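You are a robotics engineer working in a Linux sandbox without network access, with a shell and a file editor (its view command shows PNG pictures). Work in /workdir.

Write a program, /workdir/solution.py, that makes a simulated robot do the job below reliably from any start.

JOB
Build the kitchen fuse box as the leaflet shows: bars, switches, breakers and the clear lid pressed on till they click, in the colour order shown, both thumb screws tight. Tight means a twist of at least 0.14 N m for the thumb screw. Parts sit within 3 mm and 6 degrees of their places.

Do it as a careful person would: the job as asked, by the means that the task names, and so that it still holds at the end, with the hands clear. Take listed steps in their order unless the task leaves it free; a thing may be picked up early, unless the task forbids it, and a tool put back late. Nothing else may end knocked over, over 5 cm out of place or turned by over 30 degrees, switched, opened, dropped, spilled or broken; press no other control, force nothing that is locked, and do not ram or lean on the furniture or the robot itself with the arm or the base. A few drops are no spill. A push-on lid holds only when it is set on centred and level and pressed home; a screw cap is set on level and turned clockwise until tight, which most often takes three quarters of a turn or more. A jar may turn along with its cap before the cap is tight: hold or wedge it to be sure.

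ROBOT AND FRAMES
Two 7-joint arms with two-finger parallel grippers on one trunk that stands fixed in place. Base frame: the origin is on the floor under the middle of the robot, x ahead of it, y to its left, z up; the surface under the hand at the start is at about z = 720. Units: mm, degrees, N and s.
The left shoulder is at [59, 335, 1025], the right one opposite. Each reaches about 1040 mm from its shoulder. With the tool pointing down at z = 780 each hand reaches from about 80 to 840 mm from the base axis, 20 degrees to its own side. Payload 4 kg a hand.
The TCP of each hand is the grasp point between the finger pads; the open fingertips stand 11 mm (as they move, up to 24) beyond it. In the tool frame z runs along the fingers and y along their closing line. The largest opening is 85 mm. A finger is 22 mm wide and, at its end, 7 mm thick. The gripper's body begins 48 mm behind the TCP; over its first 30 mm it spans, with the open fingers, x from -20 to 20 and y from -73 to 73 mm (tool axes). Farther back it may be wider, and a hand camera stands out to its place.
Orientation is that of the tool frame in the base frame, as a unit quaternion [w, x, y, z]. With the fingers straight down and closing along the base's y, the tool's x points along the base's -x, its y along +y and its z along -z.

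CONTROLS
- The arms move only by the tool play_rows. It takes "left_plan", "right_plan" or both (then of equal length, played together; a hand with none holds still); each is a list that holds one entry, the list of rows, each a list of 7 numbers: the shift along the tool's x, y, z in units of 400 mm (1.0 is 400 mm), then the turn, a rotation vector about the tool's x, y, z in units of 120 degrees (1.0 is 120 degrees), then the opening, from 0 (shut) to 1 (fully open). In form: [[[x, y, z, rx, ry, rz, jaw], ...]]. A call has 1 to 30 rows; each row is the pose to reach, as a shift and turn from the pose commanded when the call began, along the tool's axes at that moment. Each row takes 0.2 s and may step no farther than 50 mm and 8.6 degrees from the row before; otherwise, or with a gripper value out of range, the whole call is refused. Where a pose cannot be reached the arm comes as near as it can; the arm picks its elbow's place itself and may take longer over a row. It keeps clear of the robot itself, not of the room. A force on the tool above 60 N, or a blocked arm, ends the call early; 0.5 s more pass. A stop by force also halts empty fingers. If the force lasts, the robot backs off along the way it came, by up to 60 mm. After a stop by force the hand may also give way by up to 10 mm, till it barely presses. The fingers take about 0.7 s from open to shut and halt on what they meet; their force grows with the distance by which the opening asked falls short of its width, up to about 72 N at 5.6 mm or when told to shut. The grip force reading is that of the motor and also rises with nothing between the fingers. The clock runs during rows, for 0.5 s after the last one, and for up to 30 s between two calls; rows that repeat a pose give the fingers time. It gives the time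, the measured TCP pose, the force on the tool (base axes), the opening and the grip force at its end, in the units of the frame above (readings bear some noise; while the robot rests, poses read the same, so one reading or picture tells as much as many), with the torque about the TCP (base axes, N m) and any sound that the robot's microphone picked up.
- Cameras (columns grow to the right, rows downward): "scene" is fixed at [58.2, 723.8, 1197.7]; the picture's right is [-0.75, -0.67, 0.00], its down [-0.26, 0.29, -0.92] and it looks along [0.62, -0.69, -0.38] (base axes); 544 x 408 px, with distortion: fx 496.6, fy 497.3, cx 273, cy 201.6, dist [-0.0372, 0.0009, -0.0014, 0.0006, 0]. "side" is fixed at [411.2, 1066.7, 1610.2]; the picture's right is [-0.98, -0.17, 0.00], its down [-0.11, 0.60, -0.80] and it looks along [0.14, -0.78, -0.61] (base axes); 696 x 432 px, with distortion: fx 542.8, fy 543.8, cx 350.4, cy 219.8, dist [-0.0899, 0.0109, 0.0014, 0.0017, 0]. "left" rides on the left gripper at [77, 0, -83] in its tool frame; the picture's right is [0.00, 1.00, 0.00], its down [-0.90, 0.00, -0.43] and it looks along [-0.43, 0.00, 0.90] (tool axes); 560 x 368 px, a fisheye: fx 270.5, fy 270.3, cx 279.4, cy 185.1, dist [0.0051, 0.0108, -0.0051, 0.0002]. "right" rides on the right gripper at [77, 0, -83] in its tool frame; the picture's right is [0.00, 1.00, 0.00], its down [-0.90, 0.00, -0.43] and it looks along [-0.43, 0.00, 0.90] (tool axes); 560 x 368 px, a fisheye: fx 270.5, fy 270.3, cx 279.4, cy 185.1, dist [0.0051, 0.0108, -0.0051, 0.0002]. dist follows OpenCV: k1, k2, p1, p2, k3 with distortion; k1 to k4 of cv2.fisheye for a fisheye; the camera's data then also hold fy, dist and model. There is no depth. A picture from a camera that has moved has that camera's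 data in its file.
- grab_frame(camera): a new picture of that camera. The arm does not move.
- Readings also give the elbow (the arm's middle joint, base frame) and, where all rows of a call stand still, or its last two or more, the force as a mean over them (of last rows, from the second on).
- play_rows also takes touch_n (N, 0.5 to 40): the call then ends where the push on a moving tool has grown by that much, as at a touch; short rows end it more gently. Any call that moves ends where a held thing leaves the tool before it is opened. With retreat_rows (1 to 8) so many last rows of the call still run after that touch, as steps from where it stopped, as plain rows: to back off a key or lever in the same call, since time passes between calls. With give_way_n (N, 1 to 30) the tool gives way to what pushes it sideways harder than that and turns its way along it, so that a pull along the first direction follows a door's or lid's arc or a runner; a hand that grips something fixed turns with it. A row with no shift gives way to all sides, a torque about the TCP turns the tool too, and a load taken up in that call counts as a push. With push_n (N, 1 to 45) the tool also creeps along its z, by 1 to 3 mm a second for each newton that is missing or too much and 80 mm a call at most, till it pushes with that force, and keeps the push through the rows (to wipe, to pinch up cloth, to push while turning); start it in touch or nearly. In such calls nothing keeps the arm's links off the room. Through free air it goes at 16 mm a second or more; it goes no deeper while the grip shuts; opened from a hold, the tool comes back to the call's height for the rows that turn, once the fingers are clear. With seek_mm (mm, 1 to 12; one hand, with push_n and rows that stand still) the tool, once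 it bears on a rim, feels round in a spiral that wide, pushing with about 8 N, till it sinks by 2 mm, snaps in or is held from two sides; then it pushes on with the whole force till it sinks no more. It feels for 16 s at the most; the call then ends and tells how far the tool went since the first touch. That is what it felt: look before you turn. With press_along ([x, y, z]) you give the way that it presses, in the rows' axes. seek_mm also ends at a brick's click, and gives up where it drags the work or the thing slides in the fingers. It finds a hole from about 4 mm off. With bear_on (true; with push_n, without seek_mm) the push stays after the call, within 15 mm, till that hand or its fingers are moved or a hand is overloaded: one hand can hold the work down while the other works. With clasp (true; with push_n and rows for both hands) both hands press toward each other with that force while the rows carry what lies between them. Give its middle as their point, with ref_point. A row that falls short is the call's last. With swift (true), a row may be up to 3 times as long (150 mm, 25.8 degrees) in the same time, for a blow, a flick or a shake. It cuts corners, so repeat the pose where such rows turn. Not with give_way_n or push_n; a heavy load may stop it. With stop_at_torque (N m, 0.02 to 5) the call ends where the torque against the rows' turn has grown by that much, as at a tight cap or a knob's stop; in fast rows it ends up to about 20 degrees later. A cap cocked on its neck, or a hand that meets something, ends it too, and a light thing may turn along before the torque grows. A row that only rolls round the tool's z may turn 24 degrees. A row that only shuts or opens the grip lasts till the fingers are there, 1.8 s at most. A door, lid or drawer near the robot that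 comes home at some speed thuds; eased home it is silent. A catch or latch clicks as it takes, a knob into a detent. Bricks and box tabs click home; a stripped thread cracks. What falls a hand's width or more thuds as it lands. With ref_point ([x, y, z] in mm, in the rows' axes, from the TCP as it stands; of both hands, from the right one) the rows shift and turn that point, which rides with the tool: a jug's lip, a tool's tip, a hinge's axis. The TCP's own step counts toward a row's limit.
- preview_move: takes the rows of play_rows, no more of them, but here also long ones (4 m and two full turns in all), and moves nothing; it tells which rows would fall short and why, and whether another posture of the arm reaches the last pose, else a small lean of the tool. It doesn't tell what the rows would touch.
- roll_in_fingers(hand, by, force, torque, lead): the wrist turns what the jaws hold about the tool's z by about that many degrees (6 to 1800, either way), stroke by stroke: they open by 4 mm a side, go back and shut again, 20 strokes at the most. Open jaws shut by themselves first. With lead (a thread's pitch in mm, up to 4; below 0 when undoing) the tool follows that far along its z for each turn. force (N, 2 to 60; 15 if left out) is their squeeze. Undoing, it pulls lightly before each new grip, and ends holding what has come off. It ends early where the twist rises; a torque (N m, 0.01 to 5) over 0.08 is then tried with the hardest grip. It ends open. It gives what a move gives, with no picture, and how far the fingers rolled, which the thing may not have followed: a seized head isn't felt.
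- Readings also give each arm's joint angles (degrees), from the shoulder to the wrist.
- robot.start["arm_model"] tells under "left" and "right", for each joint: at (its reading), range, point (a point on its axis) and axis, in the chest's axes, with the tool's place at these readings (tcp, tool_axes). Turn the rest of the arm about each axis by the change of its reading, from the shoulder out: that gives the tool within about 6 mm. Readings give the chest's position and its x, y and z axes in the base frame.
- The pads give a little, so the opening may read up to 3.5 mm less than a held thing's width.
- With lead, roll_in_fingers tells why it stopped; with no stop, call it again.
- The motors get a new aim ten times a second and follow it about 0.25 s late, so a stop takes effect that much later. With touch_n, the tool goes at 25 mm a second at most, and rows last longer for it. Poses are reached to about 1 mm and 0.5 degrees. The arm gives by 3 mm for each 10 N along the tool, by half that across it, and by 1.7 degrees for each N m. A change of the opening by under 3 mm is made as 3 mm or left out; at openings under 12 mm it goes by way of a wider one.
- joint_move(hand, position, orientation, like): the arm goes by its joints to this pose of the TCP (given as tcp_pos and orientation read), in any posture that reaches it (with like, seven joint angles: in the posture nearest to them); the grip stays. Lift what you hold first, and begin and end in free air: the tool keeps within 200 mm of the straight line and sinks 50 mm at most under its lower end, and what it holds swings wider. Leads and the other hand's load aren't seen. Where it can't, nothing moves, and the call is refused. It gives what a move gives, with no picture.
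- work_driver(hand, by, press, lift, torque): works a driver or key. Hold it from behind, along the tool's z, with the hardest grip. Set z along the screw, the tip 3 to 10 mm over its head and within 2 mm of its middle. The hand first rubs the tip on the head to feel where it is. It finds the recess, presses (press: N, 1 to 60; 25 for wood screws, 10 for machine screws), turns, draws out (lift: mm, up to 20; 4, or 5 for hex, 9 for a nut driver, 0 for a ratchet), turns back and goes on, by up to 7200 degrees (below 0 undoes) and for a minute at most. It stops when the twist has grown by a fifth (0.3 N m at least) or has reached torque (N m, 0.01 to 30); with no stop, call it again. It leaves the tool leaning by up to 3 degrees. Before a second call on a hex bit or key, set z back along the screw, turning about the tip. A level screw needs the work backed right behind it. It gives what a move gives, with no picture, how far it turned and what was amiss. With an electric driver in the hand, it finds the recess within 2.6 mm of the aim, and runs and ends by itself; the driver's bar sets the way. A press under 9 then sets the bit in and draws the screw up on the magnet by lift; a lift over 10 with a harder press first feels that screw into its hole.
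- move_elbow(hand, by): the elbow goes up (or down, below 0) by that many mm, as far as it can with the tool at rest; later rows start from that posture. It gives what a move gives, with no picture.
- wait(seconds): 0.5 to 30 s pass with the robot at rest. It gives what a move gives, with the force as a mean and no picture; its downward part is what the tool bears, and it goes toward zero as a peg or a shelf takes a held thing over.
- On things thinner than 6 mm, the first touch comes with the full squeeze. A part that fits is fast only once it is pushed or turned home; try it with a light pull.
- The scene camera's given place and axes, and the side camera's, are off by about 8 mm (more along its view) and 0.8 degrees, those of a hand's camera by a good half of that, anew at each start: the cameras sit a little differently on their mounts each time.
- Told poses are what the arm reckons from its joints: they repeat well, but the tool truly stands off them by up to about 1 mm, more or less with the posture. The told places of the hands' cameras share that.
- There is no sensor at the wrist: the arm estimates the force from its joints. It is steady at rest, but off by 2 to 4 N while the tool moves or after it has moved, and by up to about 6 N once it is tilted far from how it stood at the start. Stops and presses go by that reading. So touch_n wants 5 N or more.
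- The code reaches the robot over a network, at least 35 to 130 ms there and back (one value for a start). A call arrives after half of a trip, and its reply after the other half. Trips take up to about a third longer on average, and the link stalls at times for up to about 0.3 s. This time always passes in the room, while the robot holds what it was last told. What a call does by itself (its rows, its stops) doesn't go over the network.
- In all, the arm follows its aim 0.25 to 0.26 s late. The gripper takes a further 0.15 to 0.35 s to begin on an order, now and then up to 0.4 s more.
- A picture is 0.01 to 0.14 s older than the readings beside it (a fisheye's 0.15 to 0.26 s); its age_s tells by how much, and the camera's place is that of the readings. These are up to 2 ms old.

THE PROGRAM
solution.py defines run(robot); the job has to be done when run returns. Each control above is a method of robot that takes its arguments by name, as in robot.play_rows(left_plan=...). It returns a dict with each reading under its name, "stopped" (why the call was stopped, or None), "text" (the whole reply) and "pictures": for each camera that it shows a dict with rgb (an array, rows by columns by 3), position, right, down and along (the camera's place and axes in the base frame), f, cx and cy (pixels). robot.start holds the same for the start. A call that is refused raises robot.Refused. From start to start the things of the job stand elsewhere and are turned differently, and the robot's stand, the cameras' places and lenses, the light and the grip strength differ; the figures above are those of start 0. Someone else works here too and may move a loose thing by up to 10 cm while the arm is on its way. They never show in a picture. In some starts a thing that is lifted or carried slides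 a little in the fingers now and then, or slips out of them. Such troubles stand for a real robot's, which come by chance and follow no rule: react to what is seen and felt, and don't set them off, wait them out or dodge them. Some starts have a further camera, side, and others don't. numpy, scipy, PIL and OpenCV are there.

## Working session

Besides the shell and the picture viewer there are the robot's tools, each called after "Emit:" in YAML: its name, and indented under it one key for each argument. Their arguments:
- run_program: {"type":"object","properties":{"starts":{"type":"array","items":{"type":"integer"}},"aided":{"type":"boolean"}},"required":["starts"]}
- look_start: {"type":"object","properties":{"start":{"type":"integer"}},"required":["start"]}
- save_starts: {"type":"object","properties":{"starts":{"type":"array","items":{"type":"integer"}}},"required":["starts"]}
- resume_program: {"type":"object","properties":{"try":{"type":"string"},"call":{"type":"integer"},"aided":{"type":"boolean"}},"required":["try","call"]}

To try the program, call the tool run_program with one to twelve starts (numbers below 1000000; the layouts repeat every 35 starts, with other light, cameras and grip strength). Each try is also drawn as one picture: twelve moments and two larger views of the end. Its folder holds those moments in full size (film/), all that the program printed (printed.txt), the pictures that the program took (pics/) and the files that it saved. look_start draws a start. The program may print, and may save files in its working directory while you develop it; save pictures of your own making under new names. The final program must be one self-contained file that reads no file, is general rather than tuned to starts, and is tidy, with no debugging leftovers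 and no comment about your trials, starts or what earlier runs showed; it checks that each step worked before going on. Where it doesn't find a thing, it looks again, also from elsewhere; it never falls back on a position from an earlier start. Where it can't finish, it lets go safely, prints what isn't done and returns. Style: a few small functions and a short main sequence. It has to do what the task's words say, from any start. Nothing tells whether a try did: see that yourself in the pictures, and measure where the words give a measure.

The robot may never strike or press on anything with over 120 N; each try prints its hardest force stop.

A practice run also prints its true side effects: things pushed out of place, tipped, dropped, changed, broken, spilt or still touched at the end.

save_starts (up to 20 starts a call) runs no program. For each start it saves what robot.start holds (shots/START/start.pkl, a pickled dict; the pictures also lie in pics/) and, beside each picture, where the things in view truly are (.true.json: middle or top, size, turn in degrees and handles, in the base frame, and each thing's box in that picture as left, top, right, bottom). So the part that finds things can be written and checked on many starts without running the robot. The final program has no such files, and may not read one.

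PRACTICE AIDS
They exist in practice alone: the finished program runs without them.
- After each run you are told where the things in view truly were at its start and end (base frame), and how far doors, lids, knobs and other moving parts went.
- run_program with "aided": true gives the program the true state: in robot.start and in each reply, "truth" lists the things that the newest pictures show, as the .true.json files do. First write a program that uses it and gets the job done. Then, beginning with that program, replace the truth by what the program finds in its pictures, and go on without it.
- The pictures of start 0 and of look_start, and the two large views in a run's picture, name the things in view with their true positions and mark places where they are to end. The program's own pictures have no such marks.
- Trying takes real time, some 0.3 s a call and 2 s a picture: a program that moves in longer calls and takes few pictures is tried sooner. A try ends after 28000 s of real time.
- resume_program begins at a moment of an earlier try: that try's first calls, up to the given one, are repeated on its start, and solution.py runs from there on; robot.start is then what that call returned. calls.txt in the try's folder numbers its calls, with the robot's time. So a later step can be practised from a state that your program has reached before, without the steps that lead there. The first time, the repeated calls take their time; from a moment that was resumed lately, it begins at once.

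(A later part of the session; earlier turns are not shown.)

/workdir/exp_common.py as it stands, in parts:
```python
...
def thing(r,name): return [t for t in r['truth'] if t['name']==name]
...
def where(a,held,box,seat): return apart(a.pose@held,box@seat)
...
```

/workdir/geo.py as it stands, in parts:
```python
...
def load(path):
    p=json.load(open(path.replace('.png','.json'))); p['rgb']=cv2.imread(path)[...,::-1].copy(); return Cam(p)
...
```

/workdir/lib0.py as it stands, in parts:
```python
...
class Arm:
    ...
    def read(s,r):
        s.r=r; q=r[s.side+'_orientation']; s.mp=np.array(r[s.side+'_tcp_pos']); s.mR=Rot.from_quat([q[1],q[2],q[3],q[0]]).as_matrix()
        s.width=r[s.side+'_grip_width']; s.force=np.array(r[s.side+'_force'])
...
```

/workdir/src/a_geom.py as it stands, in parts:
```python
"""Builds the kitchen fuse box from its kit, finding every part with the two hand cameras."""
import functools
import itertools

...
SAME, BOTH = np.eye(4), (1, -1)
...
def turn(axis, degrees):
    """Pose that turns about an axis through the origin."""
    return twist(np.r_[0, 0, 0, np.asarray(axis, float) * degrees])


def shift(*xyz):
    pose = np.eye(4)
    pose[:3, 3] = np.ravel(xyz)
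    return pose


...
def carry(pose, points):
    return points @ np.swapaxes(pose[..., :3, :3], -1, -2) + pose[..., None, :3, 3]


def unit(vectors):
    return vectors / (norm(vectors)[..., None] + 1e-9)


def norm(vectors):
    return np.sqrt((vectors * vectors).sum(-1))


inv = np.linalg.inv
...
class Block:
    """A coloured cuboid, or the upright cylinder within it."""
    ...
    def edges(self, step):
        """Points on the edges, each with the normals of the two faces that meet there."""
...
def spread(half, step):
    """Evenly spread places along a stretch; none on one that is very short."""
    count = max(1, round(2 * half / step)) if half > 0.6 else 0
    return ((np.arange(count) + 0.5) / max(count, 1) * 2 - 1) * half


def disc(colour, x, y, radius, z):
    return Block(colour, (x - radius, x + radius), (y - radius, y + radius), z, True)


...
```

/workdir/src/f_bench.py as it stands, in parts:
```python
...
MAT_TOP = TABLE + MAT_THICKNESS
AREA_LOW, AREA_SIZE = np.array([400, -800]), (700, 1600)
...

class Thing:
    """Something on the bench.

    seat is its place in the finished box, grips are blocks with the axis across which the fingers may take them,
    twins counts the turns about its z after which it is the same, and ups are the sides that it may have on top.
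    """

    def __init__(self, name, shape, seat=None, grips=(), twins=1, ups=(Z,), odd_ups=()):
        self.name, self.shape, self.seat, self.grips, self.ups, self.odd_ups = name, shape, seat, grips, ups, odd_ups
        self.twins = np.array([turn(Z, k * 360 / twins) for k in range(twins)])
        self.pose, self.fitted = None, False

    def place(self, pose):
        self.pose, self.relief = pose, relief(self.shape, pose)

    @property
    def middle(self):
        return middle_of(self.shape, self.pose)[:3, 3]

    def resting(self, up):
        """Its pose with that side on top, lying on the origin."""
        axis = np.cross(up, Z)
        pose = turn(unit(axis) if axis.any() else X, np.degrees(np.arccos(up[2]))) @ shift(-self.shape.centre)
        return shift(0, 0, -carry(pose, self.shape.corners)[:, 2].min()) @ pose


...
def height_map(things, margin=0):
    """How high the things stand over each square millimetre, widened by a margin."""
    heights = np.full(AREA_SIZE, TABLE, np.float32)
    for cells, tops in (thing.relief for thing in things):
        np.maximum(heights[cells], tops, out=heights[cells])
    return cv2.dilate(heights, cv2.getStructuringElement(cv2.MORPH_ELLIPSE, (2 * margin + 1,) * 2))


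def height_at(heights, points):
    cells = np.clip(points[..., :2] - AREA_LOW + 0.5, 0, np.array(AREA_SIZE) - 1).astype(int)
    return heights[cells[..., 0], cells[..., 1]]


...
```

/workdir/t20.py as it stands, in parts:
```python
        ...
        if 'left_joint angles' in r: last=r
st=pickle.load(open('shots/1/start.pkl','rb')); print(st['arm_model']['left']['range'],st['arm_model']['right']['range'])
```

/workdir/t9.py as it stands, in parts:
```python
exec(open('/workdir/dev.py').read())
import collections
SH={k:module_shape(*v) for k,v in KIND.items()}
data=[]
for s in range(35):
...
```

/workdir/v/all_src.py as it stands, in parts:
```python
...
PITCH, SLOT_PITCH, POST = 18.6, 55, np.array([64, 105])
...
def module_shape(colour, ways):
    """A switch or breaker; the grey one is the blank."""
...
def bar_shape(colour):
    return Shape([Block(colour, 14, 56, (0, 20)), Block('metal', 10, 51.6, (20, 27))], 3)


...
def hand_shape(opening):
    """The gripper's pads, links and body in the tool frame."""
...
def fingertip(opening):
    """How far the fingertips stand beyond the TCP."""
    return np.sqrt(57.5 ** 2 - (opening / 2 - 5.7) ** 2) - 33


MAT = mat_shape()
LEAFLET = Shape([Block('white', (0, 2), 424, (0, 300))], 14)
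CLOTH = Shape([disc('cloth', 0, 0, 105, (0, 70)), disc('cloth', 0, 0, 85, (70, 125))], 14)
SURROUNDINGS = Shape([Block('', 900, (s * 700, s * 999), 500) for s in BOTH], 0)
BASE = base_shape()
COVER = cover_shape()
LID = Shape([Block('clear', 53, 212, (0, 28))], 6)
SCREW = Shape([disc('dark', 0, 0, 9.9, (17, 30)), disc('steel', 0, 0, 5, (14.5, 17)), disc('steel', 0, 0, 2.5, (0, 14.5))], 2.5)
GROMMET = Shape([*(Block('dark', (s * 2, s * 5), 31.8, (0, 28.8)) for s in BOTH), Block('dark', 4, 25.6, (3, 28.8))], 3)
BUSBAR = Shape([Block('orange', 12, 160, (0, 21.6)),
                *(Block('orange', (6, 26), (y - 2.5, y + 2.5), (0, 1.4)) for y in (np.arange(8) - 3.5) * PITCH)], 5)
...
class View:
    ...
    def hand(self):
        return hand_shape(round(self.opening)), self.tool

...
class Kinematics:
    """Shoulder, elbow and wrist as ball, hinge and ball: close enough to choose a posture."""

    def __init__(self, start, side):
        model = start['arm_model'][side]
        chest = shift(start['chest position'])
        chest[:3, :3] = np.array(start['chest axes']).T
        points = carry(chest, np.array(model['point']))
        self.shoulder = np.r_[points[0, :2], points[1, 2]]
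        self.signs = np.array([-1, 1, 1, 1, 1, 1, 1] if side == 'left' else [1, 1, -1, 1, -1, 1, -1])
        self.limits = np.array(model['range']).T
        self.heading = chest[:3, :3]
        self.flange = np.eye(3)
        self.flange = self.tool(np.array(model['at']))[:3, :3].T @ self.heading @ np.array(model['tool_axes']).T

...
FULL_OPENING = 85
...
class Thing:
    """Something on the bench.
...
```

```bash
cd /workdir; cat > src/d_kin.py <<'E'


# ---------------------------------------------------------------- arm kinematics

UPPER_ARM, FOREARM, HAND = 420.8, 314.6, 309.5
LONGEST_SPAN = 731
SWIVELS = np.radians([0, 20, -20, 40, -40, 60, -60])[:, None]


def ball_angles(r):
    """The turns about z, y and z again that make up these rotations."""
    return np.stack([np.arctan2(r[..., 1, 2], r[..., 0, 2]), np.arccos(r[..., 2, 2].clip(-1, 1)), np.arctan2(r[..., 2, 1], -r[..., 2, 0])], -1)


class Kinematics:
    """Shoulder, elbow and wrist as ball, hinge and ball: close enough to choose a posture."""

    def __init__(self, start, side):
        model = start['arm_model'][side]
        chest = shift(start['chest position'])
        chest[:3, :3] = np.array(start['chest axes']).T
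        points = carry(chest, np.array(model['point']))
        self.shoulder = np.r_[points[0, :2], points[1, 2]]
        self.signs = np.array([-1, 1, 1, 1, 1, 1, 1] if side == 'left' else [1, 1, -1, 1, -1, 1, -1])
        self.limits = np.array(model['range']).T
        self.heading, self.flange = chest[:3, :3], np.eye(3)
        self.flange = self.orientation(np.array(model['at'])).T @ self.heading @ np.array(model['tool_axes']).T

    def orientation(self, joints):
        angles = joints * self.signs
        upper, bend, wrist = (Rotation.from_euler(axes, angles[..., part], degrees=True).as_matrix()
                              for axes, part in (('ZYZ', [0, 1, 2]), ('Y', [3]), ('ZYZ', [4, 5, 6])))
        return self.heading @ upper @ bend @ wrist @ self.flange

    def line(self, tools):
        """From the shoulder to the wrist."""
        return tools[..., :3, 3] - HAND * tools[..., :3, 2] - self.shoulder

    def within_reach(self, tools):
        """The poses, drawn in towards the shoulder where they are too far out."""
        line, tools = self.line(tools), tools.copy()
        tools[..., :3, 3] -= unit(line) * np.maximum(norm(line) - LONGEST_SPAN, 0)[..., None]
        return tools

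    def postures(self, tools):
        """Joint angles for tool poses, with the elbow in several places, and how awkward each set is."""
        line = self.line(tools)[..., None, :]
        span, out = norm(line).clip(0, LONGEST_SPAN)[..., None], unit(line)
        level = unit(np.cross(Z, out))
        hinge = np.cos(SWIVELS) * level + np.sin(SWIVELS) * np.cross(out, level)
        along = (span ** 2 + UPPER_ARM ** 2 - FOREARM ** 2) / (2 * span)
        elbow = along * out + np.sqrt((UPPER_ARM ** 2 - along ** 2).clip(0)) * np.cross(out, hinge)
        upper, fore = (np.stack([np.cross(hinge, link), hinge, link], -1) for link in (unit(elbow), unit(span * out - elbow)))
        bend = np.arccos((upper[..., 2] * fore[..., 2]).sum(-1, keepdims=True))
        wrist = np.swapaxes(fore, -1, -2) @ tools[..., None, :3, :3] @ self.flange.T
        joints = np.degrees(np.concatenate([ball_angles(self.heading.T @ upper), bend, ball_angles(wrist)], -1)) * self.signs
        spare = np.delete(np.minimum(joints - self.limits[0], self.limits[1] - joints), 3, -1).min(-1)
        cramped = (1 - spare / 35).clip(0) ** 2 + (1 - np.abs(joints[..., 5]) / 35).clip(0) ** 2
        return joints, 1.5 * SWIVELS.T[0] ** 2 + 6 * cramped + 100 * (spare < 5)
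E
cat > src/h_plan.py <<'E'


# ---------------------------------------------------------------- choosing grasps

PLAY = 8
HOP_COST = 3.5
MARGINS = ((2, 4), (5, 12))
WRIST = [disc('', 0, 0, 43, (-150, -95)), disc('', 0, 0, 48, (-250, -150)), Block('', (45, 104), 46, (-125, -68))]


def skin(blocks, step, sides=1):
    """Points over the faces of blocks, or with two sides only along their edges."""
    points = []
    for block in blocks:
        grid = np.array(list(itertools.product(*(np.linspace(-1, 1, int(2 * half / step) + 2) for half in block.half))))
        grid = grid[(np.abs(grid) == 1).sum(1) >= sides]
        if block.round:
            grid[:, :2] /= norm(grid[:, :2]).clip(1)[:, None]
        points.append(block.mid + grid * block.half)
    return np.vstack(points).astype(np.float32)


@functools.cache
def hand_points(width):
    """Points on the pads, wherever they are while they shut on this width, and points on the rest of the hand."""
    opening, tip = min(width + PLAY, FULL_OPENING), fingertip(width)
    pads = [Block('', 22, (s * width / 2, s * (opening / 2 + 7)), (tip - 37.5, tip)) for s in BOTH]
    return skin(pads, 5.6, 2), np.r_[skin(hand_shape(opening).blocks[2:], 17), skin(WRIST, 30)]


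class Grip:
    """The tool poses, in a part's frame, at which the pads take one of its blocks across an axis, and their costs."""

    def __init__(self, shape, block, axis):
        self.width, a, b = 2 * block.half @ axis, np.roll(axis, 1), np.roll(axis, 2)
        tools = []
        for side, angle in itertools.product(BOTH, range(0, 360, 15)):
            tool = shift(block.mid) @ turn(axis, angle)
            tool[:3, :3] = tool[:3, :3] @ np.array([side * a, side * axis, -b]).T
            steps = (spread(block.half @ way + 6, np.clip(block.half @ way / 3.5, 1.5, 12)) for way in (a, b))
            tools += [shift(u * a + v * b) @ tool for u, v in itertools.product(*steps)]
        tips = np.array(tools, np.float32)
        face = np.array([block.mid + u * a + v * b for u, v in itertools.product(*(spread(block.half @ way, block.half @ way / 6) for way in (a, b)))])
        local = carry(inv(tips), face)
        touched = (np.abs(local[..., 0]) < 10) & (np.abs(local[..., 2] + 18.75) < 18)
        share = (touched.mean(1) * max(1, 4 * (block.half @ a) * (block.half @ b) / 450)).clip(0, 1)
        lever = norm(touched @ face / touched.sum(1, keepdims=True).clip(1) - shape.centre)
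        keep = np.flatnonzero(share > 0.16)
        self.tools = (tips @ shift(0, 0, -fingertip(self.width))).astype(np.float32)
        for points, (margin, _) in zip(hand_points(self.width), MARGINS):
            points = carry(self.tools[keep], points)
            for mid, half in zip(shape.mids, shape.halves + np.where(axis, -0.5, margin)):
                clear = ~(np.abs(points - mid.astype(np.float32)) < half).all(-1).any(-1)
                keep, points = keep[clear], points[clear]
        self.tools, self.costs = self.tools[keep], (4 * (1 - share) ** 2 + lever / 40)[keep]


class Room:
    """The space that the things on the bench leave to the hands."""

    def __init__(self, arms, things):
        self.arms = arms
        self.maps = {margin: height_map(things, margin) for margin in (0, *np.ravel(MARGINS))}

    def costs(self, tools, width, rise=30):
        """For each arm, what speaks against each pose, come to from so far above: lean, stretch, posture and crowding."""
        flat = tools.reshape(-1, 4, 4).astype(np.float32)
        lines = np.array([arm.kinematics.line(flat) for arm in self.arms])
        spans, lean = np.maximum(norm(lines) + 4, norm(lines + rise * Z)), np.degrees(np.arccos(-flat[:, 2, 2].clip(-1, 1)))
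        reached = (lean < 61) & (spans < LONGEST_SPAN) & (spans > 330)
        costs, keep = (lean / 45) ** 2 + ((spans - 695).clip(0) / 35) ** 2, np.flatnonzero(reached.any(0))
        for points, (least, ample) in zip(hand_points(width), MARGINS):
            points = carry(flat[keep], points)
            clear = (points[..., 2] - height_at(self.maps[least], points)).min(1) > 0.7 * least
            keep, points = keep[clear], points[clear]
            costs[:, keep] += (1 - (points[..., 2] - height_at(self.maps[ample], points)).min(1) / ample).clip(0, 1)
        total = np.full(costs.shape, np.inf, np.float32)
        for index, arm in enumerate(self.arms):
            own = keep[reached[index, keep]]
            total[index, own] = costs[index, own] + arm.kinematics.postures(flat[own])[1].min(1) / 2
        return np.where(total < 40, total, np.inf).reshape(-1, *tools.shape[:-2])

    def holds(self, thing, pose, rise=30):
        """The costs of holding a thing at a pose, by arm, twin and grasp."""
        return np.concatenate([self.costs(pose @ thing.twins[:, None] @ grip.tools, grip.width, rise) for grip in thing.grips], -1)

    def rests(self, thing):
        """Poses in which a thing can be put down on free parts of the mat."""
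        heights, radius = self.maps[0], norm(thing.shape.high - thing.shape.low) / 2
        free, airy = (cv2.distanceTransform(np.uint8(mask), cv2.DIST_L2, 5) for mask in (np.abs(heights - MAT_TOP) < 2, heights < MAT_TOP + 15))
        cells = np.argwhere(free[::5, ::5] > min(radius + 6, 40)) * 5
        merit, spots = np.minimum(airy[tuple(cells.T)], 90) + np.minimum(free[tuple(cells.T)], 50) - 0.2 * np.abs(cells[:, 0] - 200), []
        while len(cells) and len(spots) < 5:
            spots.append(cells[merit.argmax()])
            far = norm(cells - spots[-1]) > 120
            cells, merit = cells[far], merit[far]
        poses = [shift(*(spot + AREA_LOW), MAT_TOP) @ turn(Z, yaw) @ thing.resting(up)
                 for spot, yaw, up in itertools.product(spots, range(0, 360, 30), thing.ups)]
        return [pose for pose in poses if (np.abs(height_at(heights, carry(pose, thing.shape.edge)) - MAT_TOP) < 2).all()
                and height_at(self.maps[5], carry(pose, thing.shape.edge)).max() < MAT_TOP + 2]


Hop = collections.namedtuple('Hop', 'arm start grasp width target last cost')


def plan(room, thing, seat):
    """The first move of the cheapest way to bring a thing to its seat, with put-downs and new grasps where needed."""
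    quality = np.concatenate([grip.costs for grip in thing.grips])
    start, targets = room.holds(thing, thing.pose), [shift(0, 0, height) @ seat for height in thing.releases]
    ends = [1.5 * room.holds(thing, target, 50) + quality * thing.snaps + height / 8 for target, height in zip(targets, thing.releases)]
    onward = direct = np.min(ends, (0, 2))
    if (start.min(1) + quality + direct).min() > HOP_COST + 5 and (rests := room.rests(thing)):
        stops = np.array([room.holds(thing, rest) for rest in rests])
        for _ in range(3):
            later = stops + HOP_COST + (stops.min(2) + quality + onward).min((1, 2))[:, None, None, None]
            onward = np.minimum(direct, later.min((0, 2)))
        targets, ends = targets + rests, [*ends, *later]
    totals = start.min(1) + quality + onward
    arm, grasp = np.unravel_index(totals.argmin(), totals.shape)
    target, twin = divmod(np.argmin([end[arm, :, grasp] for end in ends]), len(thing.twins))
    tool, width = [(tool, grip.width) for grip in thing.grips for tool in grip.tools][grasp]
    return Hop(room.arms[arm], thing.pose @ thing.twins[start[arm, :, grasp].argmin()], tool, width,
               targets[target] @ thing.twins[twin], target < len(thing.releases), totals.min())
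E
python3 - <<'E'
s=open('/workdir/src/a_geom.py').read()
s=s.replace("import functools\n","import collections\nimport functools\n")
open('/workdir/src/a_geom.py','w').write(s)
s=open('/workdir/src/f_bench.py').read()
a=s.index('class Thing:'); b=s.index('    def place(self, pose):')
s=s[:a]+'''class Thing:
    """Something on the bench.

    twins counts the turns about its z after which it is the same; ups are the sides that it may have on top, odd_ups unlikely ones.
    """

    def __init__(self, name, shape, pose=None, twins=1, ups=(Z,), odd_ups=()):
        self.name, self.shape, self.ups, self.odd_ups = name, shape, ups, odd_ups
        self.twins, self.pose = np.array([turn(Z, k * 360 / twins) for k in range(twins)]), None
        if pose is not None:
            self.place(pose)

'''+s[b:]
open('/workdir/src/f_bench.py','w').write(s)
E
cat > src/g_kit.py <<'E'


# ---------------------------------------------------------------- the leaflet's steps

RAIL = (('main switch', 'red', 2), ('earth leakage switch', 'yellow', 2), ('purple breaker', 'purple', 1), ('blue breaker', 'blue', 1),
        ('black breaker', 'dark', 1), ('black breaker', 'dark', 1), ('orange breaker', 'orange', 1), ('green breaker', 'green', 1),
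        ('blank module', 'grey', 1))


class Part(Thing):
    """A thing that goes into the box.

    seat is its place in the box, and within entry above that it is in its guides. handles are blocks, each with the axis
    across which the fingers may take it; releases are the heights above the seat at which they may let go.
    """

    def __init__(self, name, shape, seat, entry, handles, snaps=False, releases=(0,), **symmetry):
        super().__init__(name, shape, **symmetry)
        self.seat, self.entry, self.handles, self.snaps, self.releases, self.fitted = seat, entry, handles, snaps, releases, False

    @functools.cached_property
    def grips(self):
        return [Grip(self.shape, block, axis) for block, axis in self.handles]


def grommets():
    rubber = Block('', 10, 31.8, (0, 28.8))
    return [Part('grommet', GROMMET, shift(83.5, k * SLOT_PITCH, 10.6), 4, [(rubber, X), (rubber, Y)], releases=(0, 4, 8, 12, 16),
                 twins=2, ups=(Z, X), odd_ups=(Y,)) for k in (1, 0, -1)]


def bars():
    plastic = Block('', 14, 56, (0, 20))
    return [*(Part(f'{colour} bar', bar_shape(colour), shift(56, y, 3), 4.5, [(plastic, X), (plastic, Y)], True, twins=2, ups=(Z, X), odd_ups=(-Z,))
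              for colour, y in (('blue', 42), ('green', -42))),
            Part('busbar', BUSBAR, shift(-53, 1.5 * PITCH, 3), 5, [(Block('', 12, 160, (2, 21.6)), X)], True, odd_ups=(-X, -Z))]


def modules():
    """The switches, the breakers and the blank, from right to left."""
    start = -5.5 * PITCH
    for name, colour, ways in RAIL:
        width = 18 * ways - 0.2
        handles = [(Block('', 45, width, (49, 67)), X), (Block('', 45, width, (10, 67)), Y),
                   *((Block('', (s * 23, s * 41), width, (0, 49)), axis) for s in BOTH for axis in (Y, Z))]
        symmetry = dict(twins=2, ups=(Z, Y), odd_ups=(X,)) if colour == 'grey' else dict(ups=(Z, Y, -Y), odd_ups=(X, -X))
        yield Part(name, module_shape(colour, ways), shift(0, start + ways * PITCH / 2, 5.9), 3.2, handles, True, **symmetry)
        start += ways * PITCH


def closures():
    knob = [(Block('', 19.8, 6, (17, 30)), X)]
    return [Part('cover', COVER, shift(0, 0, 40.5), 4, [(Block('', (40.5, 52.5), 109, (18.8, 33)), X)]),
            *(Part('thumb screw', SCREW, shift(*s * POST, 44.1), 4, knob, releases=(4.7,), twins=24, ups=(Z, X), odd_ups=(-Z,)) for s in (-1, 1)),
            Part('clear lid', LID, shift(0, 0, 60.5), 4, [(Block('', 53, 212, (0, 28)), X)], True, twins=2)]


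def kit():
    """All parts in the order in which they go in."""
    return [*grommets(), *bars(), *modules(), *closures()]
E
cat v/d1.txt v/d2.txt | sed 's/| lea.*//'
```

```text
0 59s grommet:d3 tilt9/0 m0.57 | green bar:d3 tilt61/90 m0.43 | thu(-154, -144, 15) t2 m0.54 | thu(-153, -86, 15) t6 m0.50 | cle(-158, 318, 15) t1 m0.55 
1 50s thu(-123, -151, 10) t90 m0.62 | thu(-155, -85, 16) t2 m0.47 | cle(-139, 284, 18) t3 m0.59 
2 33s thu(-108, -121, 10) t93 m0.56 | thu(-154, -145, 16) t1 m0.49 | cle(-140, 283, 18) t3 m0.58 
3 36s thu(-155, -119, 10) t92 m0.61 | thu(129, -70, -2) t93 m0.45 | cle(-140, 283, 17) t1 m0.57 
4 44s thu(-132, -99, 10) t92 m0.59 | thu(113, 35, -2) t93 m0.52 | cle(-175, 263, 16) t3 m0.64 
5 52s thu(-131, -165, 10) t91 m0.61 | thu(-155, -85, 15) t4 m0.48 | cle(-140, 284, 16) t3 m0.56 
6 40s thu(-133, -104, 11) t92 m0.61 | thu(-154, -144, 16) t4 m0.49 | cle(-168, 259, 15) t4 m0.48 
7 32s thu(-141, -164, 10) t91 m0.60 | thu(-121, -99, 9) t90 m0.56 | cle(-140, 283, 17) t1 m0.59 
18 42s gre(-26, -429, -7) t95 m0.51 | thu(-157, -114, 10) t92 m0.61 | thu(113, -81, -2) t91 m0.47 | cle(-139, 283, 19) t3 m0.58 
19 76s blue bar:d1 tilt87/90 m0.39 | green bar:d1 tilt86/90 m0.37 | thu(-117, -113, 10) t92 m0.52 | thu(-154, -144, 15) t4 m0.48 | cle(-140, 283, 15) t1 m0.61 
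20 38s thu(116, 63, -3) t91 m0.47 | thu(-155, -146, 15) t5 m0.47 | cle(-140, 282, 17) t3 m0.56 
21 35s thu(-111, -92, 11) t95 m0.55 | thu(121, -75, -3) t90 m0.53 | cle(-139, 284, 17) t4 m0.54 
22 37s thu(-156, -144, 16) t10 m0.53 | thu(-155, -84, 16) t4 m0.45 | cle(-107, 336, 16) t3 m0.58 
23 39s grommet:d2 tilt10/0 m0.60 | thu(-136, -95, 10) t92 m0.62 | thu(118, -120, -2) t92 m0.52 | cle(-169, 289, 15) t5 m0.42 
24 48s thu(-155, -145, 16) t5 m0.49 | thu(-154, -84, 15) t2 m0.43 | cle(-141, 284, 16) t3 m0.53 
25 59s thu(-154, -84, 15) t2 m0.44 | thu(-154, -145, 14) t2 m0.43 | cle(-139, 284, 18) t3 m0.71 
```

```bash
cd /workdir; cat > t21.py <<'E'
exec(open('/workdir/dev.py').read())
class A: pass
def scene(s):
    box,poses=pickle.load(open(f'v/det{s}.pkl','rb')); st=pickle.load(open(f'shots/{s}/start.pkl','rb')); arms=[]
    for side in('left','right'):
        a=A(); a.side=side; a.kinematics=Kinematics(st,side); arms.append(a)
    box=shift(box[0,3],box[1,3],732)
    fixed=[Thing('mat',MAT,box),Thing('base',BASE,box),Thing('leaflet',LEAFLET,poses[-2]),Thing('cloth',CLOTH,poses[-1]),Thing('s',SURROUNDINGS,box)]
    for p,pose in zip(PARTS,poses):
        p.pose=None
        if pose is not None: p.place(pose)
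    return box,arms,fixed
PARTS=kit()
lean=lambda T:round(float(np.degrees(np.arccos(-T[2,2]))))
def desc(h): return f"{h.arm.side[0].upper()}w{h.width:.0f} {lean(h.start@h.grasp)}>{lean(h.target@h.grasp)}"
if __name__=='__main__':
  t=time.time(); print([(p.name[:8],[len(g.tools) for g in p.grips]) for p in PARTS],time.time()-t,[len(x) for x in hand_points(20)])
  for s in map(int,sys.argv[1:]):
    box,arms,fixed=scene(s); out=[]; t=time.time()
    for p in PARTS:
        if p.pose is None: out.append(p.name+' MISSING'); p.place(box@p.seat); continue
        room=Room(arms,fixed+[q for q in PARTS if q is not p and q.pose is not None]); hs=[]
        for k in range(5):
            h=plan(room,p,box@p.seat)
            if k==0: c=h.cost
            if not np.isfinite(h.cost): hs.append('NONE'); break
            hs.append(desc(h)); p.place(h.target)
            if h.last: break
        out.append(f"{p.name[:7]} {c:.1f} "+','.join(hs)); p.place(box@p.seat)
    print(s,'y0',box[1,3].round(),'%.0fs'%(time.time()-t),' | '.join(out),flush=True)
E
OMP_NUM_THREADS=1 python3 t21.py 0 1 2
```

```text
[('grommet', [3120, 4028]), ('grommet', [3120, 4028]), ('grommet', [3120, 4028]), ('blue bar', [2796, 3892]), ('green ba', [2796, 3892]), ('busbar', [1240]), ('main swi', [580, 1726, 2154, 592, 2154, 590]), ('earth le', [580, 1726, 2154, 592, 2154, 590]), ('purple b', [824, 2528, 2800, 852, 2826, 852]), ('blue bre', [824, 2528, 2800, 852, 2826, 852]), ('black br', [824, 2528, 2800, 852, 2826, 852]), ('black br', [824, 2528, 2800, 852, 2826, 852]), ('orange b', [824, 2528, 2800, 852, 2826, 852]), ('green br', [824, 2528, 2800, 852, 2826, 852]), ('blank mo', [824, 2528, 2830, 852, 2830, 852]), ('cover', [312]), ('thumb sc', [4380]), ('thumb sc', [4380]), ('clear li', [3740])] 68.98208141326904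 [96, 682]Traceback (most recent call last):
  File "/workdir/t21.py", line 19, in <module>
    box,arms,fixed=scene(s); out=[]; t=time.time()
                   ~~~~~^^^
  File "/workdir/t21.py", line 6, in scene
    a=A(); a.side=side; a.kinematics=Kinematics(st,side); arms.append(a)
                                     ~~~~~~~~~~^^^^^^^^^
  File "all_src", line 459, in __init__
ValueError: matmul: Input operand 1 has a mismatch in its core dimension 0, with gufunc signature (n?,k),(k,m?)->(n?,m?) (size 3 is different from 1)
```

```bash
cd /workdir; python3 - <<'E'
s=open('/workdir/src/d_kin.py').read()
s=s.replace("""        upper, bend, wrist = (Rotation.from_euler(axes, angles[..., part], degrees=True).as_matrix()
                              for axes, part in (('ZYZ', [0, 1, 2]), ('Y', [3]), ('ZYZ', [4, 5, 6])))
""","""        upper, bend, wrist = (Rotation.from_euler('ZYZ', part, degrees=True).as_matrix()
                              for part in (angles[..., :3], angles[..., 3:4] * Y, angles[..., 4:]))
""")
open('/workdir/src/d_kin.py','w').write(s)
E
git mv 2>/dev/null; mv src/g_kit.py src/i_kit.py
cat > src/i_kit.py <<'E'


# ---------------------------------------------------------------- the leaflet's steps

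RAIL = (('main switch', 'red', 2), ('earth leakage switch', 'yellow', 2), ('purple breaker', 'purple', 1), ('blue breaker', 'blue', 1),
        ('black breaker', 'dark', 1), ('black breaker', 'dark', 1), ('orange breaker', 'orange', 1), ('green breaker', 'green', 1),
        ('blank module', 'grey', 1))


class Part(Thing):
    """A thing that goes into the box.

    seat is its place in the box, releases are the heights above that at which the fingers may let go,
    and entry is the height within which it is in its guides.
    """

    def __init__(self, name, shape, grips, seat, entry, snaps=False, releases=(0,), **symmetry):
        super().__init__(name, shape, **symmetry)
        self.grips, self.seat, self.entry, self.snaps, self.releases, self.fitted = grips, seat, entry, snaps, releases, False


def grommets():
    grips = [Grip(GROMMET, Block('', 10, 31.8, (0, 28.8)), axis) for axis in (X, Y)]
    return [Part('grommet', GROMMET, grips, shift(83.5, k * SLOT_PITCH, 10.6), 4, releases=(0, 4, 8, 12, 16), twins=2, ups=(Z, X), odd_ups=(Y,))
            for k in (1, 0, -1)]


def bars():
    grips = [Grip(bar_shape('blue'), Block('', 14, 56, (0, 20)), axis) for axis in (X, Y)]
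    return [*(Part(f'{colour} bar', bar_shape(colour), grips, shift(56, y, 3), 4.5, True, twins=2, ups=(Z, X), odd_ups=(-Z,))
              for colour, y in (('blue', 42), ('green', -42))),
            Part('busbar', BUSBAR, [Grip(BUSBAR, Block('', 12, 160, (2, 21.6)), X)], shift(-53, 1.5 * PITCH, 3), 5, True, odd_ups=(-X, -Z))]


@functools.cache
def module_grips(ways):
    shape, width = module_shape('red', ways), 18 * ways - 0.2
    return [Grip(shape, Block('', 45, width, (49, 67)), X), Grip(shape, Block('', 45, width, (10, 67)), Y),
            *(Grip(shape, Block('', (s * 23, s * 41), width, (0, 49)), axis) for s in BOTH for axis in (Y, Z))]


def modules():
    """The switches, the breakers and the blank, from right to left."""
    start = -5.5 * PITCH
    for name, colour, ways in RAIL:
        symmetry = dict(twins=2, ups=(Z, Y), odd_ups=(X,)) if colour == 'grey' else dict(ups=(Z, Y, -Y), odd_ups=(X, -X))
        yield Part(name, module_shape(colour, ways), module_grips(ways), shift(0, start + ways * PITCH / 2, 5.9), 3.2, True, **symmetry)
        start += ways * PITCH


def closures():
    knob = [Grip(SCREW, Block('', 19.8, 6, (17, 30)), X)]
    return [Part('cover', COVER, [Grip(COVER, Block('', (40.5, 52.5), 109, (18.8, 33)), X)], shift(0, 0, 40.5), 4),
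            *(Part('thumb screw', SCREW, knob, shift(*s * POST, 44.1), 4, releases=(4.7,), twins=24, ups=(Z, X), odd_ups=(-Z,)) for s in (-1, 1)),
            Part('clear lid', LID, [Grip(LID, Block('', 53, 212, (0, 28)), X)], shift(0, 0, 60.5), 4, True, twins=2)]


def kit():
    """All parts in the order in which they go in."""
    return [*grommets(), *bars(), *modules(), *closures()]
E
OMP_NUM_THREADS=1 python3 t21.py 0 1 2
```

```text
[('grommet', [3120, 4028]), ('grommet', [3120, 4028]), ('grommet', [3120, 4028]), ('blue bar', [2796, 3892]), ('green ba', [2796, 3892]), ('busbar', [1240]), ('main swi', [580, 1726, 2154, 592, 2154, 590]), ('earth le', [580, 1726, 2154, 592, 2154, 590]), ('purple b', [824, 2528, 2800, 852, 2826, 852]), ('blue bre', [824, 2528, 2800, 852, 2826, 852]), ('black br', [824, 2528, 2800, 852, 2826, 852]), ('black br', [824, 2528, 2800, 852, 2826, 852]), ('orange b', [824, 2528, 2800, 852, 2826, 852]), ('green br', [824, 2528, 2800, 852, 2826, 852]), ('blank mo', [824, 2528, 2800, 852, 2826, 852]), ('cover', [312]), ('thumb sc', [4380]), ('thumb sc', [4380]), ('clear li', [3740])] 8.249282836914062e-05 [96, 682]
0 y0 10.0 72s grommet 4.9 Lw32 16>15 | grommet 5.3 Lw32 28>30 | grommet 4.9 Rw32 6>15 | blue ba 15.7 Rw56 51>30,Rw56 30>30 | green b inf NONE | busbar 4.3 Lw12 3>0 | main sw 2.1 Rw36 15>15 | earth l 3.1 Rw45 0>0 | purple  4.8 Rw45 15>15 | blue br 4.6 Lw45 15>15 | black b 5.1 Rw45 15>15 | black b 5.7 Rw45 16>15 | orange  7.9 Rw45 0>0,Lw45 15>15 | green b 7.2 Rw45 30>30 | blank m 8.3 Rw45 30>30 | cover 6.6 Lw12 30>30 | thumb s 0.8 Rw20 2>0 | thumb s 1.1 Lw20 9>15 | clear l 2.3 Lw53 14>15
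Still running in the background as job /tmp/bash_jobs.1000/f36631b122f6 (pid 4745).
```

```bash
cd /workdir; cat /tmp/bash_jobs.1000/f36631b122f6/stdout | tail -3; free -m; top -bn1 | head -15; cat v/d1.txt v/d2.txt | sed 's/| lea.*//' | awk '($1>7 && $1<18) || $1>25'
```

```text
[('grommet', [3120, 4028]), ('grommet', [3120, 4028]), ('grommet', [3120, 4028]), ('blue bar', [2796, 3892]), ('green ba', [2796, 3892]), ('busbar', [1240]), ('main swi', [580, 1726, 2154, 592, 2154, 590]), ('earth le', [580, 1726, 2154, 592, 2154, 590]), ('purple b', [824, 2528, 2800, 852, 2826, 852]), ('blue bre', [824, 2528, 2800, 852, 2826, 852]), ('black br', [824, 2528, 2800, 852, 2826, 852]), ('black br', [824, 2528, 2800, 852, 2826, 852]), ('orange b', [824, 2528, 2800, 852, 2826, 852]), ('green br', [824, 2528, 2800, 852, 2826, 852]), ('blank mo', [824, 2528, 2800, 852, 2826, 852]), ('cover', [312]), ('thumb sc', [4380]), ('thumb sc', [4380]), ('clear li', [3740])] 8.249282836914062e-05 [96, 682]
0 y0 10.0 72s grommet 4.9 Lw32 16>15 | grommet 5.3 Lw32 28>30 | grommet 4.9 Rw32 6>15 | blue ba 15.7 Rw56 51>30,Rw56 30>30 | green b inf NONE | busbar 4.3 Lw12 3>0 | main sw 2.1 Rw36 15>15 | earth l 3.1 Rw45 0>0 | purple  4.8 Rw45 15>15 | blue br 4.6 Lw45 15>15 | black b 5.1 Rw45 15>15 | black b 5.7 Rw45 16>15 | orange  7.9 Rw45 0>0,Lw45 15>15 | green b 7.2 Rw45 30>30 | blank m 8.3 Rw45 30>30 | cover 6.6 Lw12 30>30 | thumb s 0.8 Rw20 2>0 | thumb s 1.1 Lw20 9>15 | clear l 2.3 Lw53 14>15
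               total        used        free      shared  buff/cache   available
Mem:            3984        1530        2317          13         358        2454
Swap:              0           0           0
top - 11:21:54 up  3:54,  0 users,  load average: 2.87, 3.10, 2.75
Tasks: 86 total, 3 running, 83 sleep, 0 d-sleep, 0 stopped, 0 zombie
%Cpu(s): 75.0 us, 15.9 sy,  0.0 ni,  0.0 id,  0.0 wa,  0.0 hi,  0.0 si,  9.1 st 
MiB Mem :   3984.7 total,   2371.7 free,   1475.3 used,    359.2 buff/cache     
MiB Swap:      0.0 total,      0.0 free,      0.0 used.   2509.5 avail Mem 

  PID USER      PR  NI    VIRT    RES    SHR S  %CPU  %MEM     TIME+ COMMAND
 4642 agent     20   0  651852 277108  49508 R  97.4   6.8  13:17.74 python3.13
 4751 agent     20   0 1394344 978644  47212 R  73.0  24.0   5:50.90 python3.13
    1 root      10 -10   66448  13892  10072 S   4.9   0.3   0:54.43 process_a+
    2 root      20   0       0      0      0 S   0.0   0.0   0:00.00 kthreadd
    3 root      20   0       0      0      0 S   0.0   0.0   0:00.00 pool_work+
    4 root       0 -20       0      0      0 I   0.0   0.0   0:00.00 kworker/R+
    5 root       0 -20       0      0      0 I   0.0   0.0   0:00.00 kworker/R+
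    6 root       0 -20       0      0      0 I   0.0   0.0   0:00.00 kworker/R+
9 64s grommet:d5 tilt2/0 m0.61 | thu(-110, -137, 11) t91 m0.60 | thu(-155, -85, 15) t3 m0.44 | cle(-175, 274, 14) t4 m0.47 
10 70s grommet:d1 tilt10/0 m0.56 | thu(-155, -144, 15) t5 m0.50 | thu(-154, -85, 15) t1 m0.50 | cle(-140, 283, 14) t1 m0.56 
11 74s thu(114, -94, -2) t92 m0.54 | thu(-154, -85, 15) t1 m0.48 | cle(-161, 246, 16) t0 m0.54 
12 56s thu(-110, -92, 11) t93 m0.58 | thu(-155, -23, 12) t99 m0.55 | cle(-140, 284, 18) t3 m0.72 
13 70s thu(-117, -123, 10) t92 m0.59 | thu(-156, -85, 15) t5 m0.48 | cle(-140, 284, 17) t3 m0.65 
14 64s thu(-114, -89, 10) t91 m0.54 | thu(-154, -85, 15) t2 m0.47 | cle(-172, 239, 15) t3 m0.52 
15 77s thu(-124, -159, 9) t93 m0.58 | thu(-155, -84, 15) t5 m0.43 | cle(-140, 282, 17) t2 m0.57 
16 80s thu(-114, -95, 10) t91 m0.58 | thu(-155, -85, 15) t3 m0.50 | cle(-139, 283, 18) t3 m0.73 
17 112s thu(-108, -123, 10) t91 m0.57 | thu(-155, -84, 16) t3 m0.47 | cle(-140, 284, 16) t2 m0.64 
26 69s thu(-119, -92, 9) t91 m0.59 | thu(-155, -85, 15) t3 m0.47 | cle(-140, 283, 16) t3 m0.59 
27 60s thu(-128, -140, 10) t92 m0.62 | thu(124, -12, -2) t92 m0.57 | cle(-139, 283, 17) t3 m0.68 
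28 83s thu(115, -167, -3) t89 m0.51 | thu(-153, -85, 16) t4 m0.44 | cle(-174, 278, 15) t1 m0.55 
29 153s green bar:d5 tilt155/84 m0.39 | thu(-142, -129, 10) t94 m0.56 | thu(-155, -86, 15) t5 m0.45 | cle(-140, 283, 15) t2 m0.48 
30 91s thu(-156, -145, 14) t8 m0.48 | thu(120, 18, -2) t93 m0.45 | cle(-150, 315, 18) t3 m0.49 
31 87s thu(-124, -89, 10) t94 m0.59 | thu(118, -93, -1) t93 m0.45 | cle(-139, 284, 18) t4 m0.60 
32 95s blank module:MISSING | thu(136, -13, -3) t87 m0.46 | thu(-154, -85, 15) t2 m0.45 | cle(-140, 283, 15) t1 m0.54 
```

```bash
cd /workdir; kill -- -$(cat /tmp/bash_jobs.1000/f36631b122f6/pid); python3 - <<'E'
s=open('/workdir/src/h_plan.py').read()
s=s.replace('''    return skin(pads, 5.6, 2), np.r_[skin(hand_shape(opening).blocks[2:], 17), skin(WRIST, 30)]
''','''    rest, kept = np.r_[skin(hand_shape(opening).blocks[2:], 15), skin(WRIST, 25)], []
    rest = rest[np.argsort(-norm(rest * (2, 1, 1) + 150 * Z))]
    while len(rest):
        kept.append(rest[0])
        rest = rest[norm(rest - rest[0]) > np.clip(-rest[0, 2] / 3, 9, 30)]
    return skin(pads, 5.6, 2), np.array(kept)
''')
s=s.replace('''    """The tool poses, in a part's frame, at which the pads take one of its blocks across an axis, and their costs."""

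    def __init__(self, shape, block, axis):''','''    """The tool poses, in a part's frame, at which the pads take one of its blocks across an axis, and their costs.

    One side is enough for a part that is the same when turned half round.
    """

    def __init__(self, shape, block, axis, sides=BOTH):''').replace("itertools.product(BOTH, range(0, 360, 15))","itertools.product(sides, range(0, 360, 15))")
s=s.replace("np.clip(block.half @ way / 3.5, 1.5, 12)","np.clip(block.half @ way / 3.5, 1.8, 12)")
s=s.replace("thing.ups)]","thing.steady_ups)]")
open('/workdir/src/h_plan.py','w').write(s)
s=open('/workdir/src/i_kit.py').read()
s=s.replace("(0, 28.8)), axis) for","(0, 28.8)), axis, [1]) for").replace("(0, 20)), axis) for","(0, 20)), axis, [1]) for").replace("(17, 30)), X)]","(17, 30)), X, [1])]").replace("(0, 28)), X)]","(0, 28)), X, [1])]")
s=s.replace("releases=(0,), **symmetry):","releases=(0,), steady_ups=None, **symmetry):").replace("""snaps, releases, False
""","""snaps, releases, False
        self.steady_ups = steady_ups or self.ups
""").replace("releases=(4.7,), twins","releases=(4.7,), steady_ups=(X,), twins")
open('/workdir/src/i_kit.py','w').write(s)
E
cat v/d2.txt | tail -2;  OMP_NUM_THREADS=1 timeout 400 python3 t21.py 1 2 3
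```

```text
32 95s blank module:MISSING | thu(136, -13, -3) t87 m0.46 | thu(-154, -85, 15) t2 m0.45 | cle(-140, 283, 15) t1 m0.54 | lea(280, 33, 119) t30 m0.43 | clo(-80, -543, 51) t0 m0.00
33 82s thu(-116, -122, 9) t93 m0.56 | thu(133, -44, -2) t95 m0.45 | cle(-158, 311, 16) t1 m0.49 | lea(257, -14, 120) t29 m0.53 | clo(-75, -543, 51) t0 m0.00
[('grommet', [1560, 1624]), ('grommet', [1560, 1624]), ('grommet', [1560, 1624]), ('blue bar', [1398, 1946]), ('green ba', [1398, 1946]), ('busbar', [1272]), ('main swi', [580, 1726, 2154, 592, 2154, 590]), ('earth le', [580, 1726, 2154, 592, 2154, 590]), ('purple b', [824, 2612, 3176, 852, 3200, 852]), ('blue bre', [824, 2612, 3176, 852, 3200, 852]), ('black br', [824, 2612, 3176, 852, 3200, 852]), ('black br', [824, 2612, 3176, 852, 3200, 852]), ('orange b', [824, 2612, 3176, 852, 3200, 852]), ('green br', [824, 2612, 3176, 852, 3200, 852]), ('blank mo', [824, 2612, 3176, 852, 3200, 852]), ('cover', [310]), ('thumb sc', [1820]), ('thumb sc', [1820]), ('clear li', [1868])] 5.6743621826171875e-05 [96, 174]
1 y0 110.0 36s grommet 4.6 Lw32 15>15 | grommet 4.6 Lw32 13>15 | grommet 4.9 Lw32 16>15 | blue ba 6.8 Lw56 15>15 | green b 19.9 Lw56 26>0,Lw56 45>45,Lw56 15>15 | busbar 4.4 Lw12 2>0 | main sw 2.1 Rw36 15>15 | earth l 4.4 Lw45 30>30 | purple  7.3 Rw45 30>30 | blue br 2.7 Lw45 0>0 | black b 3.9 Lw45 15>15 | black b 8.5 Rw45 0>0,Lw45 15>15 | orange  7.7 Lw45 45>45 | green b 7.6 Rw18 15>15,Lw45 15>15 | blank m 7.5 Rw18 0>0,Lw45 15>15 | cover 4.9 Lw12 15>15 | thumb s 10.6 Lw20 1>0,Lw20 60>30 | thumb s 1.1 Lw20 13>15 | clear l 1.0 Lw53 3>0
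2 y0 -40.0 16s grommet 6.0 Lw32 31>30 | grommet 5.1 Rw32 16>15 | grommet inf NONE | blue ba inf NONE | green b 18.8 Rw56 2>0,Lw56 30>60,Rw56 15>15 | busbar 4.4 Lw12 0>0 | main sw 2.0 Rw36 0>0 | earth l 2.1 Rw45 0>0 | purple  3.1 Rw45 0>0 | blue br 3.4 Rw45 0>0 | black b 4.4 Rw45 15>15 | black b 4.7 Rw45 15>15 | orange  4.9 Rw45 15>15 | green b 5.4 Rw45 15>15 | blank m 6.9 Lw45 60>30 | cover 7.1 Lw12 30>30 | thumb s inf NONE | thumb s 1.2 Lw20 14>15 | clear l 2.2 Rw53 16>15
3 y0 -40.0 40s grommet 5.9 Lw32 27>30 | grommet 18.3 Rw32 0>0,Rw32 30>60 | grommet 4.4 Rw32 12>15 | blue ba 21.0 Rw56 2>0,Lw56 60>30,Lw56 30>30 | green b 15.3 Rw56 42>45,Rw56 15>15 | busbar 4.9 Lw12 1>0 | main sw 2.0 Rw36 0>0 | earth l 16.3 Rw49 0>0,Lw45 30>60,Rw45 0>0 | purple  3.0 Rw45 0>0 | blue br 3.4 Rw45 0>0 | black b 4.4 Rw45 15>15 | black b 4.7 Rw45 15>15 | orange  4.9 Rw45 15>15 | green b 5.4 Rw45 15>15 | blank m 13.1 Rw45 6>15,Lw45 60>30 | cover 7.1 Lw12 30>30 | thumb s inf NONE | thumb s inf NONE | clear l 2.4 Rw53 14>15
```

```bash
cd /workdir; python3 - <<'E'
s=open('/workdir/src/i_kit.py').read()
s=s.replace("[Grip(GROMMET, Block('', 10, 31.8, (0, 28.8)), axis, [1]) for axis in (X, Y)]","[Grip(GROMMET, Block('', 10, 31.8, (0, 28.8)), axis, [1]) for axis in (X, Y)] + [Grip(GROMMET, Block('', 10, 31.8, (0, 28.8)), Z)]")
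s=s.replace("axis, [1]) for axis in (X, Y)]\n    return [*(Part(f","axis, [1]) for axis in (X, Y)] + [Grip(bar_shape('blue'), Block('', 10, 51.6, (0, 27)), Z)]\n    return [*(Part(f")
s=s.replace("(17, 30)), X, [1])]","(17, 30)), X, [1]), Grip(SCREW, Block('', 5, 5, (0, 30)), Z)]")
open('/workdir/src/i_kit.py','w').write(s)
s=open('t21.py').read()
s=s.replace("""out.append(f"{p.name[:7]} {c:.1f} "+','.join(hs)); p.place""","""(c>9) and out.append(f"{p.name[:7]} {c:.1f} "+','.join(hs)); p.place""").replace("print([(p.name[:8]","([(p.name[:8]")
open('t21.py','w').write(s)
E
export OMP_NUM_THREADS=1; (timeout 570 python3 t21.py 0 2 3 4 5 6 7 9 10 11 12 13 14 15 16 17 > v/p1.txt 2>&1 &); timeout 570 python3 t21.py 18 19 20 21 22 23 24 25 26 27 28 29 30 31 32 33 34 > v/p2.txt 2>&1; cat v/p1.txt v/p2.txt
```

```text
0 y0 10.0 20s blue ba 15.7 Rw56 51>30,Rw56 30>30 | green b inf NONE
2 y0 -40.0 73s grommet 38.0 Lw29 7>0,Rw32 0>0,Rw32 30>30,Rw32 30>60 | blue ba 26.1 Rw27 15>15,Lw56 45>45,Rw56 15>15 | green b 18.8 Rw56 2>0,Lw56 30>60,Rw56 15>15
3 y0 -40.0 96s grommet 18.3 Rw32 0>0,Rw32 30>60 | blue ba 21.0 Rw56 2>0,Lw56 60>30,Lw56 30>30 | green b 15.3 Rw56 42>45,Rw56 15>15 | earth l 16.3 Rw49 0>0,Lw45 30>60,Rw45 0>0 | blank m 13.1 Rw45 6>15,Lw45 60>30 | thumb s inf NONE
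4 y0 10.0 83s blue ba 22.1 Rw27 2>0,Lw56 45>45,Rw56 30>30 | green b 19.4 Rw27 2>0,Lw56 60>30,Rw56 15>15 | thumb s 9.5 Rw30 21>0,Lw20 60>30 | thumb s inf NONE
5 y0 -90.0 44s green b 22.1 Rw27 1>0,Lw56 60>30,Rw56 15>15 | cover inf NONE
6 y0 60.0 45s blue ba 25.6 Rw27 2>0,Lw56 45>45,Lw56 30>30 | green b 14.9 Lw56 27>60,Lw56 15>15
7 y0 -40.0 39s grommet 13.0 Lw10 30>30,Rw32 15>15 | green b 20.2 Rw27 4>0,Rw56 30>60,Rw56 15>15
9 y0 60.0 33s blue ba 24.2 Lw27 24>0,Lw56 45>45,Lw56 15>15 | green b inf NONE | earth l 11.7 Rw45 30>60,Lw45 15>15
10 y0 10.0 21s blue ba 17.4 Rw56 42>45,Lw56 15>15 | green b 12.4 Rw56 28>45,Rw56 15>15
11 y0 10.0 43s blue ba 18.3 Rw56 43>45,Rw56 30>30 | green b 18.4 Rw56 1>0,Rw56 60>30,Rw56 15>15 | earth l 16.1 Rw49 30>30,Rw45 60>30 | thumb s inf NONE
12 y0 -40.0 46s grommet 9.3 Rw32 57>30 | grommet 16.0 Rw29 2>0,Rw32 30>60 | green b 18.6 Rw56 4>0,Rw56 30>60,Rw56 15>15 | earth l inf NONE
18 y0 -40.0 111s blue ba 21.2 Rw56 2>0,Lw56 60>30,Lw56 30>30 | green b inf NONE | blank m 12.7 Rw49 0>0,Lw45 60>30 | thumb s 10.1 Rw30 20>0,Lw20 60>30 | thumb s inf NONE
19 y0 10.0 51s grommet 17.3 Rw32 29>0,Lw32 30>60 | blue ba 20.7 Rw56 27>60,Rw56 30>30 | green b 12.9 Rw56 41>45,Rw56 15>15 | thumb s 10.5 Rw20 13>15,Lw20 60>30
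20 y0 10.0 59s grommet 26.8 Rw29 14>0,Rw29 0>0,Lw32 30>60 | blue ba inf NONE | green b inf NONE | blank m 11.9 Rw45 45>45,Lw45 15>15 | thumb s inf NONE
21 y0 60.0 101s grommet 15.8 Lw32 1>0,Rw32 30>60 | grommet 10.1 Rw32 27>60 | blue ba 15.8 Lw56 30>60,Lw56 30>30 | green b 19.0 Rw56 1>0,Lw56 60>30,Lw56 15>15 | thumb s 10.2 Lw30 16>0,Lw20 60>30 | thumb s inf NONE
22 y0 10.0 26s blue ba 17.8 Rw56 57>30,Rw56 30>30 | green b inf NONE | blank m 12.9 Rw49 15>0,Lw45 60>30 | cover inf NONE
23 y0 -90.0 68s blue ba 16.7 Rw56 58>30,Rw56 30>30 | green b 19.4 Rw56 3>0,Rw56 30>60,Rw56 15>15 | cover inf NONE | thumb s inf NONE
24 y0 10.0 23s blue ba 22.5 Rw56 3>0,Lw56 45>45,Rw56 30>30 | green b 18.1 Rw56 0>0,Lw56 60>30,Rw56 15>15 | blank m 12.8 Rw49 1>0,Lw45 60>30
25 y0 10.0 26s grommet 15.6 Rw32 7>0,Lw32 60>30 | green b 20.5 Rw27 8>0,Rw56 60>30,Rw56 15>15 | blank m 13.8 Rw49 8>15,Lw45 60>30
26 y0 -40.0 52s grommet 15.5 Rw32 8>0,Lw32 60>30 | grommet 14.6 Rw32 1>0,Lw32 60>30 | blue ba inf NONE | earth l 13.7 Rw45 15>15,Rw45 60>30 | cover 15.1 Lw12 42>45,Rw12 15>15 | thumb s 10.3 Lw20 15>15,Lw20 60>30
```

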